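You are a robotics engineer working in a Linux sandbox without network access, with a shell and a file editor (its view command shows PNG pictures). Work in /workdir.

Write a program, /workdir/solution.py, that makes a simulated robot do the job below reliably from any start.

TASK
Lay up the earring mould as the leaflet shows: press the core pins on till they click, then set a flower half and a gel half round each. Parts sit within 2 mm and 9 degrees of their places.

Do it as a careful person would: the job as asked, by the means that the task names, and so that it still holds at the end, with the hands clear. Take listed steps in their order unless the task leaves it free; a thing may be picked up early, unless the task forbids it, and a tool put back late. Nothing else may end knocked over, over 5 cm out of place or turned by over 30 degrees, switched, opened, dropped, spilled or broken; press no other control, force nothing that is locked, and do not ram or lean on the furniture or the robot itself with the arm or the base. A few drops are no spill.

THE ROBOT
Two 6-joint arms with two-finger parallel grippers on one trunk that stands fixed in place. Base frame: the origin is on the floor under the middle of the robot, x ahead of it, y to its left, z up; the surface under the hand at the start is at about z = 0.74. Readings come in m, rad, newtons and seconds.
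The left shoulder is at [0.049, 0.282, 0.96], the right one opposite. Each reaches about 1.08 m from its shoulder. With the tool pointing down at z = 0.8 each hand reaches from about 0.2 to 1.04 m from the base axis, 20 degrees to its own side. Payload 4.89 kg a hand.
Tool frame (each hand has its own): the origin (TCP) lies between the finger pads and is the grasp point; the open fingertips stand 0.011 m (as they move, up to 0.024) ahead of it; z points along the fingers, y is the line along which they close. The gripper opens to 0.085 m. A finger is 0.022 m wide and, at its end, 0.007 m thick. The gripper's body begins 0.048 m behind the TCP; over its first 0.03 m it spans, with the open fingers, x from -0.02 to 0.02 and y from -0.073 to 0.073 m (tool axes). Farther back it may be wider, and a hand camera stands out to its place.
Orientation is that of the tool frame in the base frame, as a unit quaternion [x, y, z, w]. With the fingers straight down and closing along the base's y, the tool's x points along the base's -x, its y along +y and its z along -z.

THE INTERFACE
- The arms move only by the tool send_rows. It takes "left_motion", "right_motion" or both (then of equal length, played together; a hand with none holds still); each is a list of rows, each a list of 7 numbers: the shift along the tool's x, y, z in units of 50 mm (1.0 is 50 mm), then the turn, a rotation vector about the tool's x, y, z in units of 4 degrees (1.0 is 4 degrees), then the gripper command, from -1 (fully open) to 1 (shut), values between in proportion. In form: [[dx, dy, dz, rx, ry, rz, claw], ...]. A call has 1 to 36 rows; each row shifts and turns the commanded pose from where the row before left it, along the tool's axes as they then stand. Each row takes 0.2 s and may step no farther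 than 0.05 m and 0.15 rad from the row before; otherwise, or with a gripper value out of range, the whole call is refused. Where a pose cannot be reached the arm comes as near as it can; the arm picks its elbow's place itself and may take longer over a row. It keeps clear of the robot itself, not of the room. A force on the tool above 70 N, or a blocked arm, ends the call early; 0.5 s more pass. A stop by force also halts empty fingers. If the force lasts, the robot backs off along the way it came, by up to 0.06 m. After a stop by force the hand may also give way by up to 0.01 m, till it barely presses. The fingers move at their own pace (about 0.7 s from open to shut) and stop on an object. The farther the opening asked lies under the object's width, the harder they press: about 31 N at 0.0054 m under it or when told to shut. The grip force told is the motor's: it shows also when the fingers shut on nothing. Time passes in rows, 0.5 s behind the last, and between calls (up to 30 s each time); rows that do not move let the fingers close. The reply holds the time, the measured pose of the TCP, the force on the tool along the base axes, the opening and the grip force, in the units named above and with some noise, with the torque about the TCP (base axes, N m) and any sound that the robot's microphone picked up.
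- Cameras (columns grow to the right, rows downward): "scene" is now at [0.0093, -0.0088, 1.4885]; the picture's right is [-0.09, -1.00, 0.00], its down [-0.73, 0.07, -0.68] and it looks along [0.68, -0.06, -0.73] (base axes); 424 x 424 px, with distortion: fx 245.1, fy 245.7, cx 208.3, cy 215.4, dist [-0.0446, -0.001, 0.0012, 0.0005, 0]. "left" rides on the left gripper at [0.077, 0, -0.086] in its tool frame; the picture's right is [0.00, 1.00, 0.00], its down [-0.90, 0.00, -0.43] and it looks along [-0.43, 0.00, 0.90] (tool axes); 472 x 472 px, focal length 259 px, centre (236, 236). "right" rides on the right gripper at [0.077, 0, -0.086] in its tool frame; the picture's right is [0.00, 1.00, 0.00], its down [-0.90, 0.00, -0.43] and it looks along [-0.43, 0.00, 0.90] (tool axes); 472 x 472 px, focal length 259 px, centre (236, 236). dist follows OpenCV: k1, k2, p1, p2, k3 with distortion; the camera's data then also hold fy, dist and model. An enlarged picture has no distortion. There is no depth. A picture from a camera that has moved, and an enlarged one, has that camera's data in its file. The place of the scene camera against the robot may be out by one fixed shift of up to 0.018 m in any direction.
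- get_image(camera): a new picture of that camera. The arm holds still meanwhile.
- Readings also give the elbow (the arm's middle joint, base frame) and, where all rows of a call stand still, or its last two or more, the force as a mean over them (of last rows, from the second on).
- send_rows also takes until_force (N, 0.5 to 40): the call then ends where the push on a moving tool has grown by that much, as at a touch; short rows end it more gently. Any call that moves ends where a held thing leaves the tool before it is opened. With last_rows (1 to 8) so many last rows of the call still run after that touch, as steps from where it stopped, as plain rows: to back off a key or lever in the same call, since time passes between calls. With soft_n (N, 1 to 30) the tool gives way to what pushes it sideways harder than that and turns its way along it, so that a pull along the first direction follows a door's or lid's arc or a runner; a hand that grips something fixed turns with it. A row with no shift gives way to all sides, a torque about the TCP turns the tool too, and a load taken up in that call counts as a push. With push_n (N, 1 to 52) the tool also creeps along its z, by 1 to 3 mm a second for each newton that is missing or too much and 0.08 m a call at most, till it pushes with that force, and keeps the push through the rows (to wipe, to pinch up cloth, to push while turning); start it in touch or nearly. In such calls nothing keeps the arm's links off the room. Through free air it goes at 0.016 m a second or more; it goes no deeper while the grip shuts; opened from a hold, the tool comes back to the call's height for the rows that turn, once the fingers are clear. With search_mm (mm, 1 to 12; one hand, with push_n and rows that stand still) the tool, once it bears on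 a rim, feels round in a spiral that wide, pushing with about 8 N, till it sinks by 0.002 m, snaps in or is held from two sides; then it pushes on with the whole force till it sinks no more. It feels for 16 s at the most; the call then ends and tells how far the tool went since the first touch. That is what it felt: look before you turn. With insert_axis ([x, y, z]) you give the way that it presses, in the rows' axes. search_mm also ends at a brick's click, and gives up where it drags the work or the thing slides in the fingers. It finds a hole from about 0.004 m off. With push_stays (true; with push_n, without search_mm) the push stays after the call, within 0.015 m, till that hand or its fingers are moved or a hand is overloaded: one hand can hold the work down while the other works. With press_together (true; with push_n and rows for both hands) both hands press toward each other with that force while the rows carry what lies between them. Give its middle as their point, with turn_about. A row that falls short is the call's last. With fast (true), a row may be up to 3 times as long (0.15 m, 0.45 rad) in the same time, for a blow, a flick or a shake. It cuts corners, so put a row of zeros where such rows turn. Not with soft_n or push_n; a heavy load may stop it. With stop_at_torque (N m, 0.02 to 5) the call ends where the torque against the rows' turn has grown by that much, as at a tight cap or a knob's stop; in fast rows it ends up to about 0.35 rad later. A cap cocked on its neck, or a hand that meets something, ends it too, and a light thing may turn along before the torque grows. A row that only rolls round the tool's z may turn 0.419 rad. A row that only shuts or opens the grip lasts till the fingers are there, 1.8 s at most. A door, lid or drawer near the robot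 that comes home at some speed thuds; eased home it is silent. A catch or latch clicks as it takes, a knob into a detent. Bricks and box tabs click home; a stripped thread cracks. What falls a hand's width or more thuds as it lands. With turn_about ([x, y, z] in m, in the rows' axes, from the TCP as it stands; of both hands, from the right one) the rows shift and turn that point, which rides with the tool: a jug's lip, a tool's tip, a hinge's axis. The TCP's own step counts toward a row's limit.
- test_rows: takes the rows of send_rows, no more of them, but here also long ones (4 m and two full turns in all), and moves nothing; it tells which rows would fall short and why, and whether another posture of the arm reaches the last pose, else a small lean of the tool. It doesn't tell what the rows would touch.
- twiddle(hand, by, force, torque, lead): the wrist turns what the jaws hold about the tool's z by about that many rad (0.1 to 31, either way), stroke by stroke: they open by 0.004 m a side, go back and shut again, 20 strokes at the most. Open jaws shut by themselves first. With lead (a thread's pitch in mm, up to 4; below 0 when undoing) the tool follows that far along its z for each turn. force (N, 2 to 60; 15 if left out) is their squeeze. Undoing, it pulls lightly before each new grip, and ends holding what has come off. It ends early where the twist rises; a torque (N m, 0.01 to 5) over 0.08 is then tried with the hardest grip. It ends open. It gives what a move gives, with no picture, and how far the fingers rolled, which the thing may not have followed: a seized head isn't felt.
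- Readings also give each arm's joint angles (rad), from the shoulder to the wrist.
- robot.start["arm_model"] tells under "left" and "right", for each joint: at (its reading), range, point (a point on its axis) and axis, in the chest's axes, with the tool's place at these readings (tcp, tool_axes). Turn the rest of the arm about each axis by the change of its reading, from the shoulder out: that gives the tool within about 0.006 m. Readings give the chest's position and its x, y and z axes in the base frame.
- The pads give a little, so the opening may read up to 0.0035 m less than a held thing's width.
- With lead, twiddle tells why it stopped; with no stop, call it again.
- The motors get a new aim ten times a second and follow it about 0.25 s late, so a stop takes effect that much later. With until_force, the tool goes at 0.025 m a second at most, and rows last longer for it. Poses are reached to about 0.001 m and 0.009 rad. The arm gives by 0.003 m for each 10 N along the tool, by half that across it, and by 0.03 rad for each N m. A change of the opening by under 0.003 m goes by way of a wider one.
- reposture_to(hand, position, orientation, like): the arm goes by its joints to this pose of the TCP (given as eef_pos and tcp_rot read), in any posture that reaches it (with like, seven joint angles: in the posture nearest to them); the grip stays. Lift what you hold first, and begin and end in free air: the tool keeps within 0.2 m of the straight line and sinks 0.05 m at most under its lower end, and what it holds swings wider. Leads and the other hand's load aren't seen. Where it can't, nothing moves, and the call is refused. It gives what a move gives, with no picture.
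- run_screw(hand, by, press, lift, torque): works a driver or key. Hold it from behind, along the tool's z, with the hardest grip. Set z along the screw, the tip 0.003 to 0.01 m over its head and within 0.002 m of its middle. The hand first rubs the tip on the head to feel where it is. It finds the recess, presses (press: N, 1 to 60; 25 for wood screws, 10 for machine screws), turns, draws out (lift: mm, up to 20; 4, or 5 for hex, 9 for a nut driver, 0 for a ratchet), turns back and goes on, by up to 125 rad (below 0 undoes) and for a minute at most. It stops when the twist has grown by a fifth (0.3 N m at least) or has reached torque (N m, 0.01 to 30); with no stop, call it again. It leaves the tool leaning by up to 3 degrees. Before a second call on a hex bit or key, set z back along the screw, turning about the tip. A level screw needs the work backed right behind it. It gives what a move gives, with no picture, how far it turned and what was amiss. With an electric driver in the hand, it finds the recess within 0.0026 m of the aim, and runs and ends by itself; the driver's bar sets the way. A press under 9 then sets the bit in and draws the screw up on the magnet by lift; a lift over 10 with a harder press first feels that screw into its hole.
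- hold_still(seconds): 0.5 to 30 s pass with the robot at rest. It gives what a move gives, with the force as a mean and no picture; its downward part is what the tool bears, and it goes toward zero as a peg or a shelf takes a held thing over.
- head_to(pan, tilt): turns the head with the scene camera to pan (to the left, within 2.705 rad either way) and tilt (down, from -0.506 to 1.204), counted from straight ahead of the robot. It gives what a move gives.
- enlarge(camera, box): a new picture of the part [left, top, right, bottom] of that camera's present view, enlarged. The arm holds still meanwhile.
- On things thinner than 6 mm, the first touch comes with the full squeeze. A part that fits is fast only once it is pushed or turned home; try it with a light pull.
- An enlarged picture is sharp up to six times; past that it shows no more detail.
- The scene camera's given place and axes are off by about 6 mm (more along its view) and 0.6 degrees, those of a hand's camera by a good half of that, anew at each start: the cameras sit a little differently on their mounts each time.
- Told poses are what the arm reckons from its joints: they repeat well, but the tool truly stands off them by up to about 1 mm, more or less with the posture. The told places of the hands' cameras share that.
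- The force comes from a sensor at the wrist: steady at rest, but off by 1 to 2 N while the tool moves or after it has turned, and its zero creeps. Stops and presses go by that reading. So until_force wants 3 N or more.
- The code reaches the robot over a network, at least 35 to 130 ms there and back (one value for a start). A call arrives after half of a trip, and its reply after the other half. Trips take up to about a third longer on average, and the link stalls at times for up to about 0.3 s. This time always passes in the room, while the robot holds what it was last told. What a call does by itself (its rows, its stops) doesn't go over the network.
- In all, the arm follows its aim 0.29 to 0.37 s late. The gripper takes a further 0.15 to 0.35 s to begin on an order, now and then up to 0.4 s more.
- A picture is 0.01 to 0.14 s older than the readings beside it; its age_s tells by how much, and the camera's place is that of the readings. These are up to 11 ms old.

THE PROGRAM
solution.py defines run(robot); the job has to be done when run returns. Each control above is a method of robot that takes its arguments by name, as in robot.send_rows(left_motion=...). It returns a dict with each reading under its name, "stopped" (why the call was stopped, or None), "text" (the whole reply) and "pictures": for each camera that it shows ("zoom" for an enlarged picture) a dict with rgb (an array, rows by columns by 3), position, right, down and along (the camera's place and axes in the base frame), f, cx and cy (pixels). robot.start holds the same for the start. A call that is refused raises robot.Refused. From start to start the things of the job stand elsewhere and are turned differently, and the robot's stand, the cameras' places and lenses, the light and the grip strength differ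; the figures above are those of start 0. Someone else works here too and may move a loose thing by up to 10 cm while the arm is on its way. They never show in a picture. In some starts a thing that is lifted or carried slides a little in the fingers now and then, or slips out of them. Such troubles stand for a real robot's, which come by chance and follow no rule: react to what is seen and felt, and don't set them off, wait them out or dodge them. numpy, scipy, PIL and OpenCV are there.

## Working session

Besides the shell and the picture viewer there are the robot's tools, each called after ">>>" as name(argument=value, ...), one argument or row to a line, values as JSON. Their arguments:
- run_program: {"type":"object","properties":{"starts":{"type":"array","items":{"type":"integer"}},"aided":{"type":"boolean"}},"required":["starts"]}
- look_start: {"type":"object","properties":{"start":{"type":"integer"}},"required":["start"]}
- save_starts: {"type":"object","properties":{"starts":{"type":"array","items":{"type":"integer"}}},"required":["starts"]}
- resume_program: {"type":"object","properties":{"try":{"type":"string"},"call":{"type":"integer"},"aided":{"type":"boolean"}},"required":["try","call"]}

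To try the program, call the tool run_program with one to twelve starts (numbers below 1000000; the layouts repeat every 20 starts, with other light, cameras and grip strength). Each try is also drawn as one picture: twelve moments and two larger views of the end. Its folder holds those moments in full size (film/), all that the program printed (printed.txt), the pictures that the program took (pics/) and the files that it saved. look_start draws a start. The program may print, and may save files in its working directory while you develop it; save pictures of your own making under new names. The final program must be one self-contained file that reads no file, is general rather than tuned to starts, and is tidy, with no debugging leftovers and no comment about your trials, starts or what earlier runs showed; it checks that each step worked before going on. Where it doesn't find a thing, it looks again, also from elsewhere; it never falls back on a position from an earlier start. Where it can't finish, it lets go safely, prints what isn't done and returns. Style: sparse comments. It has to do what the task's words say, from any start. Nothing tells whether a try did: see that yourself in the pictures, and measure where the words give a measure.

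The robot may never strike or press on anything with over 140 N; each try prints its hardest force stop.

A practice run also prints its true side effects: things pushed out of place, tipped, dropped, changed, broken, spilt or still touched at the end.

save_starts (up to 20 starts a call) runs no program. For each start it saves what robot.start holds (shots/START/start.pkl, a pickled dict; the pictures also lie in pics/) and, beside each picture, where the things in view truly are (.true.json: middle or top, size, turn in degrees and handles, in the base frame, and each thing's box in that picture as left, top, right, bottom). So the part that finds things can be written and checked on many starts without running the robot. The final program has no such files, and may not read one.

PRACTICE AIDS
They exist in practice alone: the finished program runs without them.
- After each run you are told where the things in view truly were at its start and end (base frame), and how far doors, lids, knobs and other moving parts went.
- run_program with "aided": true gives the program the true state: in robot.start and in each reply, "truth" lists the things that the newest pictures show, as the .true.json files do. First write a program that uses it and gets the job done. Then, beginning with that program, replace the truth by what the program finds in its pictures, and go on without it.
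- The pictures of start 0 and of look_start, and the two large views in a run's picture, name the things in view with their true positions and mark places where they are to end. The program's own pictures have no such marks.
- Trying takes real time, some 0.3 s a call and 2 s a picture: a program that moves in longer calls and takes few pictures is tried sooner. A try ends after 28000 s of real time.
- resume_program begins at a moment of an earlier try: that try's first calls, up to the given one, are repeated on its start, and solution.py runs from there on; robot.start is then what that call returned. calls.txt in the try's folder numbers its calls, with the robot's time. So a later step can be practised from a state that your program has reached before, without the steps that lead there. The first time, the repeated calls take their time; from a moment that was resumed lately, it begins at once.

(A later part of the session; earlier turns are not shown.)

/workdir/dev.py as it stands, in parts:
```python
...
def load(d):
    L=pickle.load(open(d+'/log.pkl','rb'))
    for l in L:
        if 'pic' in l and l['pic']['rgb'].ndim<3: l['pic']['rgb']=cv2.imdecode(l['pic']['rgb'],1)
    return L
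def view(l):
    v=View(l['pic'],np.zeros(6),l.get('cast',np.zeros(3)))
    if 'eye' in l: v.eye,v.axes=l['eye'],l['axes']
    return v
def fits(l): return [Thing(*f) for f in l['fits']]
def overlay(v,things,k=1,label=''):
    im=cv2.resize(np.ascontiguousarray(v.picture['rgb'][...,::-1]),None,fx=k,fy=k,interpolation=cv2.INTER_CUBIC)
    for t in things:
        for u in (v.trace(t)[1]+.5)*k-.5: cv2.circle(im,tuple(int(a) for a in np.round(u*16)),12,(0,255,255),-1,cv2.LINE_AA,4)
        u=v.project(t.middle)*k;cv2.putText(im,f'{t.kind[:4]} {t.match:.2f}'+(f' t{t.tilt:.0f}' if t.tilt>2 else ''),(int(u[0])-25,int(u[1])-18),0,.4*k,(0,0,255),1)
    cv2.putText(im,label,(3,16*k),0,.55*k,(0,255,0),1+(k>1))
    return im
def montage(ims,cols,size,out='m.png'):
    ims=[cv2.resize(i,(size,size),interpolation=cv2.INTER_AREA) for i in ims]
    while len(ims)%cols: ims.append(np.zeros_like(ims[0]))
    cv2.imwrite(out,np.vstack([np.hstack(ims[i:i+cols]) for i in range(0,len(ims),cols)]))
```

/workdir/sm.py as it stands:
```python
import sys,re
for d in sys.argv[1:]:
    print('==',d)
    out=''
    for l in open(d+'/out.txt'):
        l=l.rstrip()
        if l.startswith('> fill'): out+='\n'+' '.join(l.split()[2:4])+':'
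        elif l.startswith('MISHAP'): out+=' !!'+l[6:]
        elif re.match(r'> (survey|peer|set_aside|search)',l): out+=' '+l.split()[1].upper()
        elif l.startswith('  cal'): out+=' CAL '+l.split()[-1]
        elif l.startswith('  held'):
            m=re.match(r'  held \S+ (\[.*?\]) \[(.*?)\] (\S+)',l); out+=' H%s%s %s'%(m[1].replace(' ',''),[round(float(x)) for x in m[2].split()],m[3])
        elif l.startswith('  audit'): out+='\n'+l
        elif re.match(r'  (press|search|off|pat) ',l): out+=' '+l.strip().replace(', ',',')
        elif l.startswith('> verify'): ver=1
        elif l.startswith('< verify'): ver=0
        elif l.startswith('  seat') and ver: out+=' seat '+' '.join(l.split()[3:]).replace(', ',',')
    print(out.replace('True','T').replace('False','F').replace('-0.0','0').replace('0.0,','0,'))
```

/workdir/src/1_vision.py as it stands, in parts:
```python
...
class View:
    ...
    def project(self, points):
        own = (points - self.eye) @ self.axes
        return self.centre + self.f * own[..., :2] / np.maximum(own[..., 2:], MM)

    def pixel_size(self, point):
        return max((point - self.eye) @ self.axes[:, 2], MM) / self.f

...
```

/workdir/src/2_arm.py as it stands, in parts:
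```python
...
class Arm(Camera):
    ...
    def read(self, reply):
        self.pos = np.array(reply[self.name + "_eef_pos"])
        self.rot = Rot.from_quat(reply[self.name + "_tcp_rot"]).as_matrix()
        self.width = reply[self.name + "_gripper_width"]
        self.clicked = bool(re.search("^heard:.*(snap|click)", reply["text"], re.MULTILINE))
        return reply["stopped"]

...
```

```bash
cd /workdir; cat > t20.py <<'E'
exec(open('dev.py').read())
# close looks (span<=.16) that show the point
ims=[];n=int(sys.argv[1])
for d,p in zip(sys.argv[2::2],sys.argv[3::2]):
    p=np.array(eval(p));row=[]
    for i,l in list(enumerate(load(d)))[::-1]:
        if 'eye' not in l or l['tag'][:4] not in ('insp','meas','peer','audi'): continue
        v=view(l);u=v.project(p);r=0.03/v.pixel_size(p)
        if (u>r*.5).all() and (u<472-r*.5).all() and l['span']<.25:
            im=overlay(v,fits(l));k=270/(2*r)
            im=cv2.warpAffine(im,np.array([[k,0,135-k*u[0]],[0,k,135-k*u[1]]]),(270,270),flags=cv2.INTER_CUBIC)
            cv2.putText(im,f"{d.split('start')[-1]}:{i} {l['tag'][:7]} {l['span']}",(3,14),0,.5,(0,255,0),1);row.append(im)
    ims+=(row+[np.zeros((270,270,3),np.uint8)]*n)[:n]
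montage(ims,n,270)
E
python t20.py 5 runs/022_start21 .713,-.068,.767 runs/022_start28 .559,-.193,.773 runs/022_start30 .325,-.121,.743; for s in 21 28 30; do echo == $s; grep -E "^(> fill|< measure|> measure|MISHAP|> set_aside)" runs/022_start$s/out.txt | tail -16 | cut -c1-75; done
```

```text
== 21
< measure flower@[644.7, 60.1, 762.5] h-89.6 t0.0 m0.89
> fill flower 3 flower@[714.4, 60.1, 762.8] h-89.7 t0.0 m0.74
> measure flower@[713.0, 60.4, 762.4] h-89.7 t0.0 m0.88 <<run_path>.View ob
< measure flower@[713.0, 60.3, 762.5] h-89.7 t0.0 m0.88
> fill flower 2 flower@[715.6, -68.8, 762.8] h-112.2 t180.0 m0.47
> measure flower@[712.8, -69.2, 765.5] h-111.9 t170.8 m0.44 <<run_path>.Vie
< measure None
MISHAP the flower part is not where it was
> fill flower 2 flower@[714.7, -68.4, 758.7] h-111.4 t180.0 m0.49
> measure flower@[713.3, -69.7, 765.5] h-110.8 t171.4 m0.45 <<run_path>.Vie
< measure None
MISHAP the flower part is not where it was
> fill flower 2 flower@[710.5, -56.7, 759.9] h-88.0 t180.0 m0.46
> measure flower@[713.2, -68.3, 766.7] h-113.7 t180.0 m0.48 <<run_path>.Vie
< measure None
MISHAP the flower part is not where it was
== 28
< measure flower@[559.6, -66.5, 754.2] h-72.6 t0.0 m0.86
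> fill flower 5 flower@[630.9, -39.9, 762.5] h-90.1 t0.0 m0.75
> measure flower@[630.8, -40.0, 761.9] h-89.8 t0.0 m0.87 <<run_path>.View o
< measure flower@[630.8, -40.2, 762.2] h-89.8 t0.0 m0.87
> fill flower 1 flower@[495.0, -39.9, 762.5] h-89.8 t0.0 m0.80
> measure flower@[494.7, -40.1, 761.9] h-89.8 t0.0 m0.86 <<run_path>.View o
< measure flower@[494.8, -40.3, 762.2] h-89.8 t0.0 m0.86
> fill flower 3 flower@[562.9, -39.9, 762.6] h-89.9 t0.0 m0.77
> measure flower@[562.7, -40.1, 761.9] h-89.8 t0.0 m0.86 <<run_path>.View o
< measure flower@[562.7, -40.2, 762.2] h-89.8 t0.0 m0.86
MISHAP (dropped by test) None
MISHAP the flower part slipped out of the fingers
> fill flower 3 flower@[559.8, -193.9, 759.4] h90.2 t0.3 m0.00
MISHAP the flower part is not where it was
> fill flower 3 flower@[557.4, -194.1, 760.6] h104.0 t180.0 m0.45
MISHAP the flower part is not where it was
== 30
< measure flower@[631.4, -89.6, 763.1] h-89.6 t0.0 m0.89
> fill flower 5 flower@[623.2, -37.5, 763.0] h-91.4 t0.0 m0.73
> measure flower@[566.7, -41.8, 755.2] h-90.2 t0.0 m0.90 <<run_path>.View o
< measure flower@[566.8, -41.7, 755.1] h-90.2 t0.0 m0.90
> fill flower 1 flower@[391.5, 84.4, 762.7] h-46.1 t180.0 m0.62
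> measure flower@[406.2, 86.1, 739.3] h-44.1 t180.0 m0.65 <<run_path>.View 
< measure flower@[404.3, 87.5, 743.2] h-44.4 t180.0 m0.59
> set_aside
> fill flower 1 flower@[351.6, -24.7, 743.1] h-115.1 t180.0 m0.00
> measure flower@[351.6, -24.6, 741.5] h-114.6 t180.0 m0.75 <<run_path>.Vie
< measure flower@[351.5, -25.0, 742.5] h-114.9 t180.0 m0.71
> set_aside
MISHAP the flower part slipped out of the fingers
> fill flower 1 flower@[351.8, -24.2, 760.3] h112.1 t179.9 m0.00
> measure flower@[326.5, -94.7, 742.0] h-68.4 t0.0 m0.86 <<run_path>.View o
< measure flower@[326.7, -95.1, 743.1] h-68.4 t0.0 m0.86
```

View /workdir/m.png

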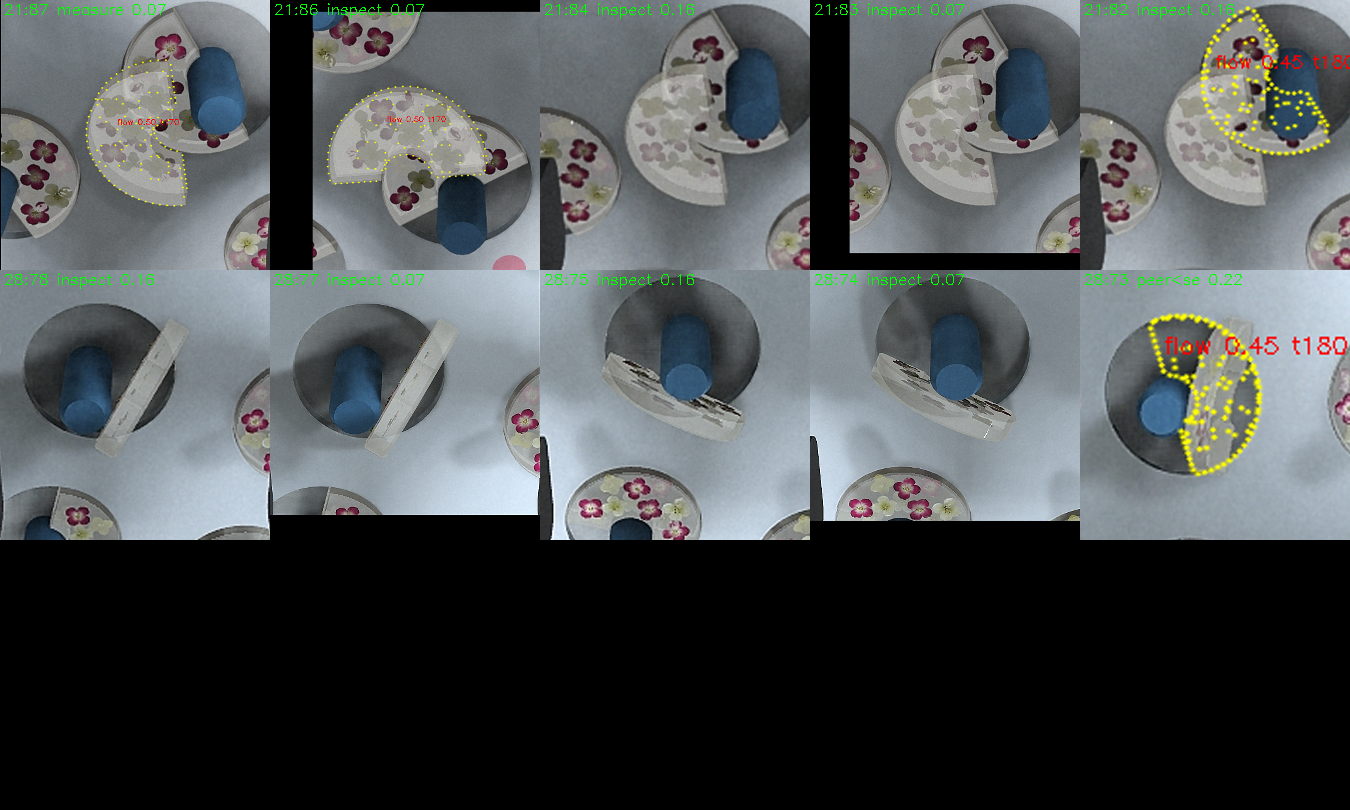

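```bash
cd /workdir; python sm.py runs/022_start30 | cut -c1-200 | tail -22; grep -n -A45 "^> fill flower 1 flower@\[351.6" runs/022_start30/out.txt | cut -c1-260; tail -30 runs/022_start30/out.txt | cut -c1-160 | head -8
```

```text
  audit []
flower 4: !! (dropped by test) None !! the flower part slipped out of the fingers
flower 4: !! the flower part is not where it was
flower 0: H[0.1,0.2,0.0][0, 0, 0] 0.76 off [0.2,0.4,3.0] pat 0.3 seat [0.1,0.4] 0.9 0.84 T
flower 2: H[0.1,0.1,0.0][0, 0, 0] 0.76 off [-0.2,-0.2,2.9] pat 0.5 seat [0.1,0.1] 1.1 0.85 T
flower 4: !! (dropped by test) None !! the flower part slipped out of the fingers
flower 4: SET_ASIDE !! the flower part slipped out of the fingers
flower 1: !! the flower part is not where it was
flower 4: !! the flower part slipped out of the fingers
flower 4: !! (dropped by test) None !! the flower part slipped out of the fingers
flower 4: SET_ASIDE
flower 1: SET_ASIDE
flower 1: SET_ASIDE
flower 1: !! (dropped by test) None !! the flower part slipped out of the fingers
flower 1: !! the flower part is not where it was
flower 4: H[-0.4,0,0.0][0, 0, 0] 0.76 off [0.5,0,3.0] pat 0.6 seat [0.1,0.7] 1.4 0.83 T SEARCH
  audit [] SURVEY
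flower 5: H[2.6,0.3,0.0][0, 0, 0] 0.81 off [0.5,-0.5,3.1] pat 0.5 seat [-0.1,0.1] 0.8 0.87 T
flower 1: SET_ASIDE
flower 1: SET_ASIDE !! the flower part slipped out of the fingers
flower 1: H[0.8,0.3,0][0, 0, 0] 0.77 off [0.4,0,3.1] pat 0.4 seat [0.1,0.2] 0.9 0.87 T SEARCH
  audit [] SURVEY PEER PEER PEER PEER PEER PEER
884:> fill flower 1 flower@[351.6, -24.7, 743.1] h-115.1 t180.0 m0.00
885-> locate flower@[351.6, -24.7, 743.1] h-115.1 t180.0 m0.00
886-  #495 t961.3 r travel<hover [351.4, -25.0, 821.3] [64.9, -0.3, 0.2] F [-1.0, 3.7, 2.3] w 50.0 0.1  
887-  #497 pic 111 inspect<locate
888-< find_parts [flower@[351.6, -24.6, 741.5] h-114.6 t180.0 m0.75]
889-> measure flower@[351.6, -24.6, 741.5] h-114.6 t180.0 m0.75 <<run_path>.View object at 0x7f3607c705f0>
890-  #498 t968.1 r travel<hover [351.2, -24.8, 821.2] [-25.3, 0.2, 0.2] F [-0.9, 2.2, 1.0] w 50.0 0.1  
891-  #500 pic 112 measure<locate
892-< find_parts [flower@[352.1, -25.3, 741.1] h-115.1 t180.0 m0.73]
893-< confirm flower@[351.5, -25.0, 742.5] h-114.9 t180.0 m0.71
894-< confirm flower@[351.5, -25.0, 742.5] h-114.9 t180.0 m0.71
895-< measure flower@[351.5, -25.0, 742.5] h-114.9 t180.0 m0.71
896-< locate flower@[351.5, -25.0, 742.5] h-114.9 t180.0 m0.71
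897-  grip [354.4, -18.7, 740.7] -115 [35.4, 45.4] -0.4
898-  #501 t978.2 r travel<hover [354.3, -19.2, 822.1] [-115.2, 0.1, -0.2] F [-0.7, 0.3, 0.3] w 45.2 0.0  
899-  #502 t981.4 r take<fill [354.7, -18.8, 763.2] [-115.0, 0.1, -0.2] F [-0.2, -0.2, -0.5] w 45.2 0.0 {'until_force': 5} 
900-  #503 t982.7 r grip<take [354.7, -18.9, 763.7] [-115.0, 0.1, -0.1] F [-0.6, -0.5, 0.2] w 34.7 15.9  
901-  #504 t984.1 r take<fill [354.6, -18.9, 775.1] [-115.0, 0.1, -0.2] F [0.5, 0.9, -0.3] w 34.7 16.6 {'until_force': 8} 
902-> set_aside
903-  #506 t985.3 r travel<carry [354.7, -18.9, 812.1] [-115.1, -0.1, -0.1] F [0.3, 0.6, -0.1] w 34.7 16.3  
904-  #507 t991.8 r travel<carry [354.4, -30.6, 811.8] [112.0, -0.1, -0.1] F [-0.4, 3.8, 4.1] w 30.4 0.0  ['stopped in row 28 (right hand): the held thing left the tool; the commanded pose is now the measured one']
905-MISHAP the flower part slipped out of the fingers
906-  #508 t992.8 r let_go<clear_hand [354.3, -30.8, 824.6] [112.0, -0.1, -0.1] F [-0.3, 3.7, 3.2] w 30.4 0.0  
907-> fill flower 1 flower@[351.8, -24.2, 760.3] h112.1 t179.9 m0.00
908-> locate flower@[351.8, -24.2, 760.3] h112.1 t179.9 m0.00
909-  #509 t994.4 r travel<hover [351.3, -23.8, 822.2] [112.0, -0.1, -0.1] F [-1.3, 3.6, 3.9] w 50.4 0.1  
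910-  #511 pic 113 inspect<locate
911-< find_parts []
912-  #512 pic 114 inspect<locate
913-< find_parts [flower@[325.1, -95.4, 739.4] h-68.5 t0.0 m0.83]
914-  #513 t1003.7 r travel<hover [325.7, -95.1, 822.4] [112.0, -0.3, -0.2] F [-0.8, 3.5, 3.6] w 50.4 0.1  
915-  #515 pic 115 inspect<locate
916-< find_parts [flower@[326.5, -94.7, 742.0] h-68.4 t0.0 m0.86, flower@[325.3, -120.3, 741.8] h28.1 t0.0 m0.74]
917-> measure flower@[326.5, -94.7, 742.0] h-68.4 t0.0 m0.86 <<run_path>.View object at 0x7f3607c705f0>
918-< measure flower@[326.7, -95.1, 743.1] h-68.4 t0.0 m0.86
919-< locate flower@[326.7, -95.1, 743.1] h-68.4 t0.0 m0.86
920-  grip [324.2, -88.6, 741.2] 112 [35.4, 45.4] -2.5
921-  #516 t1008.8 r travel<hover [324.6, -88.7, 822.7] [111.9, -0.1, -0.1] F [-0.6, 3.8, 3.7] w 46.1 0.1  
922-  #517 t1011.9 r take<fill [324.4, -88.8, 764.1] [111.9, -0.1, -0.1] F [-0.3, 0.1, 0.1] w 46.1 0.1 {'until_force': 5} 
923-  #518 t1013.3 r grip<take [324.4, -88.8, 764.2] [111.9, -0.1, -0.1] F [-0.2, -0.3, 0.1] w 34.7 17.0  
924-  #519 t1014.6 r take<fill [324.1, -88.9, 775.5] [111.4, 0.0, -0.2] F [-0.5, 0.1, -0.8] w 34.7 16.3 {'until_force': 8} 
925-> set_half flower 1
926-  #520 t1015.8 r travel<carry [323.8, -89.1, 811.9] [111.4, 0.0, -0.2] F [-0.2, -0.1, -0.4] w 34.7 16.4  
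927-  #521 t1021.6 r travel<carry [509.3, -249.8, 812.0] [-89.6, -0.4, -0.1] F [0.5, -3.1, -3.4] w 34.7 16.1  
928-  #523 pic 116 view_cell<aim_at
929-  dots [[-0.5, -0.0], [-0.6, 0.2], [-0.5, -0.1], [-0.7, 0.1]]
  #564 t1183.3 r travel<hover [411.3, -395.0, 893.8] [-0.2, -0.3, 0.2] F [-0.5, 1.1, 1.4] w 85.1 0.1  
  #566 pic 130 peer<search
< find_parts []
< peer None
> peer [130.0, -170.0, 0.0] 0 {'flower'}
  #567 t1196.0 r travel<hover [732.4, -393.6, 893.9] [0.3, 0.1, 0.0] F [-0.8, 0.8, 1.4] w 85.1 0.1  
  #569 pic 131 peer<search
< find_parts [flower@[633.7, -445.4, 758.7] h73.7 t180.0 m0.47]
```

```bash
cd /workdir; python sm.py runs/022_start26 | cut -c1-200 | tail -36; grep -B6 "MISHAP the fingers met" runs/022_start26/out.txt | grep -E "locate|grip|take" | cut -c1-130
```

```text
flower 0: SET_ASIDE
flower 0: !! (dropped by test) None !! the flower part slipped out of the fingers
flower 0: !! the flower part is not where it was
flower 2: H[-0.2,0,0.0][0, 0, 0] 0.71 off [-0.1,0.3,2.7] pat 0.2 seat [-0.1,0.8] 0.6 0.84 T
flower 0: H[-0.3,0,0.0][0, 0, 0] 0.73 off [0.1,0.8,3.4] pat 0.3 seat [0.1,0.8] 0.2 0.84 T
flower 1: SET_ASIDE
flower 1: !! the fingers met something on the way down
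flower 1: !! the fingers met something on the way down
flower 1: !! the fingers met something on the way down
flower 1: !! the fingers met something on the way down
flower 1: !! the fingers met something on the way down
flower 1: SET_ASIDE
flower 1: !! the fingers met something on the way down
flower 1: SET_ASIDE
flower 1: !! the fingers met something on the way down
flower 1: H[-0.4,0,0.0][0, 0, 0] 0.75 off [0.5,0.5,2.4] pat 0.3 seat [0.3,-0.6] 2.2 0.87 T
flower 3: H[-0.1,0.1,0.0][0, 0, 0] 0.78 off [0.5,0.1,2.9] pat 0.3 seat [0.3,-0.1] 1.6 0.87 T SEARCH
  audit [] SURVEY PEER PEER
flower 5: H[-0.8,-0.1,0.0][0, 0, 0] 0.6 off [0.4,-0.1,3.1] pat 0.2 seat [0,-0.8] 0.4 0.87 T
  audit []
gel 5: H[-0.3,-0.1,0][0, 0, 0] 0.92 off [-0.2,0.2,3.7] pat 0.1 seat [0.1,0] 0.1 0.94 T
gel 4: !! (dropped by test) None !! the green part slipped out of the fingers
gel 4: pat 0.3 seat [-0.1,-0.1] 0.3 0.97 T
gel 3: !! (dropped by test) None !! the pink part slipped out of the fingers
gel 3: H[-0.2,0,0][0, 0, 0] 0.86 off [-0.1,0.3,4.1] pat 0.3 seat [0.1,0] 0.6 0.95 T
gel 1: H[-0.2,0,0.0][0, 0, 0] 0.92 off [0.3,0.3,3.9] pat 0.2 seat [0.1,0.1] 0.3 0.9 T
gel 2: !! (dropped by test) None !! the pink part slipped out of the fingers
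gel 2: H[-0.3,0.3,0][0, 0, 0] 0.87 off [0.3,0.2,3.0] pat 0.3 seat [0,0.1] 0.3 0.97 T
gel 0: !! (dropped by test) None !! the beige part slipped out of the fingers
gel 0: !! the beige part is not where it was
gel 0: !! the beige part is not where it was SEARCH
  audit [('gel', 2), ('gel', 3)] pat 0.0 seat [0,0.1] 0.3 0.96 T pat 0.0 seat [0.3,0.0] 1.0 0.94 T SURVEY
gel 0: !! (dropped by test) None !! the beige part slipped out of the fingers
gel 0: SET_ASIDE
gel 0: H[0.1,0.1,0][0, 0, 0] 0.88 off [-0.1,-0.4,3.2] pat 0.2 seat [-0.1,0.1] 0.1 0.92 T
  audit [('gel', 2), ('gel', 3)] pat 0.2 seat [0,0.1] 0.4 0.97 T pat 0.3 seat [0.2,0.0] 0.7 0.95 T
< locate flower@[395.7, -72.1, 742.3] h-86.9 t0.0 m0.85
  grip [395.3, -65.2, 740.4] 93 [35.4, 45.4] -2.5
  #403 t638.0 r take<fill [395.4, -64.5, 766.8] [92.9, 0.0, -0.2] F [-0.1, 0.3, 0.8] w 46.0 0.3 {'until_force': 5} ["stopped in ro
< locate flower@[395.5, -72.4, 742.3] h-86.9 t0.0 m0.86
  grip [394.6, -56.5, 740.4] 93 [35.4, 45.4] -1.0
  #409 t648.8 r take<fill [394.4, -56.0, 766.6] [93.2, 0.0, -0.2] F [0.3, -0.4, 1.2] w 46.0 0.4 {'until_force': 5} ["stopped in ro
< locate flower@[395.6, -72.5, 742.3] h-86.9 t0.0 m0.85
  grip [395.7, -74.5, 740.4] 93 [35.4, 45.4] -1.0
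  #415 t660.3 r take<fill [395.9, -74.7, 766.7] [93.2, 0.0, -0.2] F [0.1, -0.5, 0.0] w 46.0 0.0 {'until_force': 5} ["stopped in ro
< locate flower@[395.7, -72.3, 742.3] h-86.9 t0.0 m0.86
  grip [395.3, -65.3, 740.4] 93 [35.4, 45.4] 1.5
  #421 t671.4 r take<fill [395.6, -65.5, 766.7] [93.0, 0.0, -0.2] F [0.3, 0.0, 1.1] w 45.5 0.0 {'until_force': 5} ["stopped in row
< locate flower@[395.6, -72.2, 742.3] h-86.8 t0.0 m0.83
  grip [401.3, -54.2, 740.4] 78 [12.5, 37.7] 2.2
  #427 t683.6 r take<fill [402.0, -54.4, 767.8] [78.2, -0.0, -0.2] F [-0.2, -0.4, 1.9] w 37.5 0.1 {'until_force': 5} ["stopped in 
< locate flower@[395.5, -72.6, 742.3] h-83.6 t0.0 m0.84
  grip [394.7, -65.7, 740.4] 111 [35.1, 45.1] 0.0
  #448 t720.9 r take<fill [395.0, -65.3, 766.8] [111.2, 0.2, -0.1] F [0.7, -0.2, 0.7] w 45.3 0.1 {'until_force': 5} ["stopped in r
< locate flower@[406.7, -74.2, 742.3] h-88.2 t0.0 m0.80
  grip [406.5, -67.2, 740.4] 92 [35.4, 45.4] -2.5
  #468 t754.4 r take<fill [406.8, -66.7, 766.7] [91.6, 0.1, 0.1] F [-0.3, -0.2, 0.6] w 45.3 0.1 {'until_force': 5} ["stopped in ro
```

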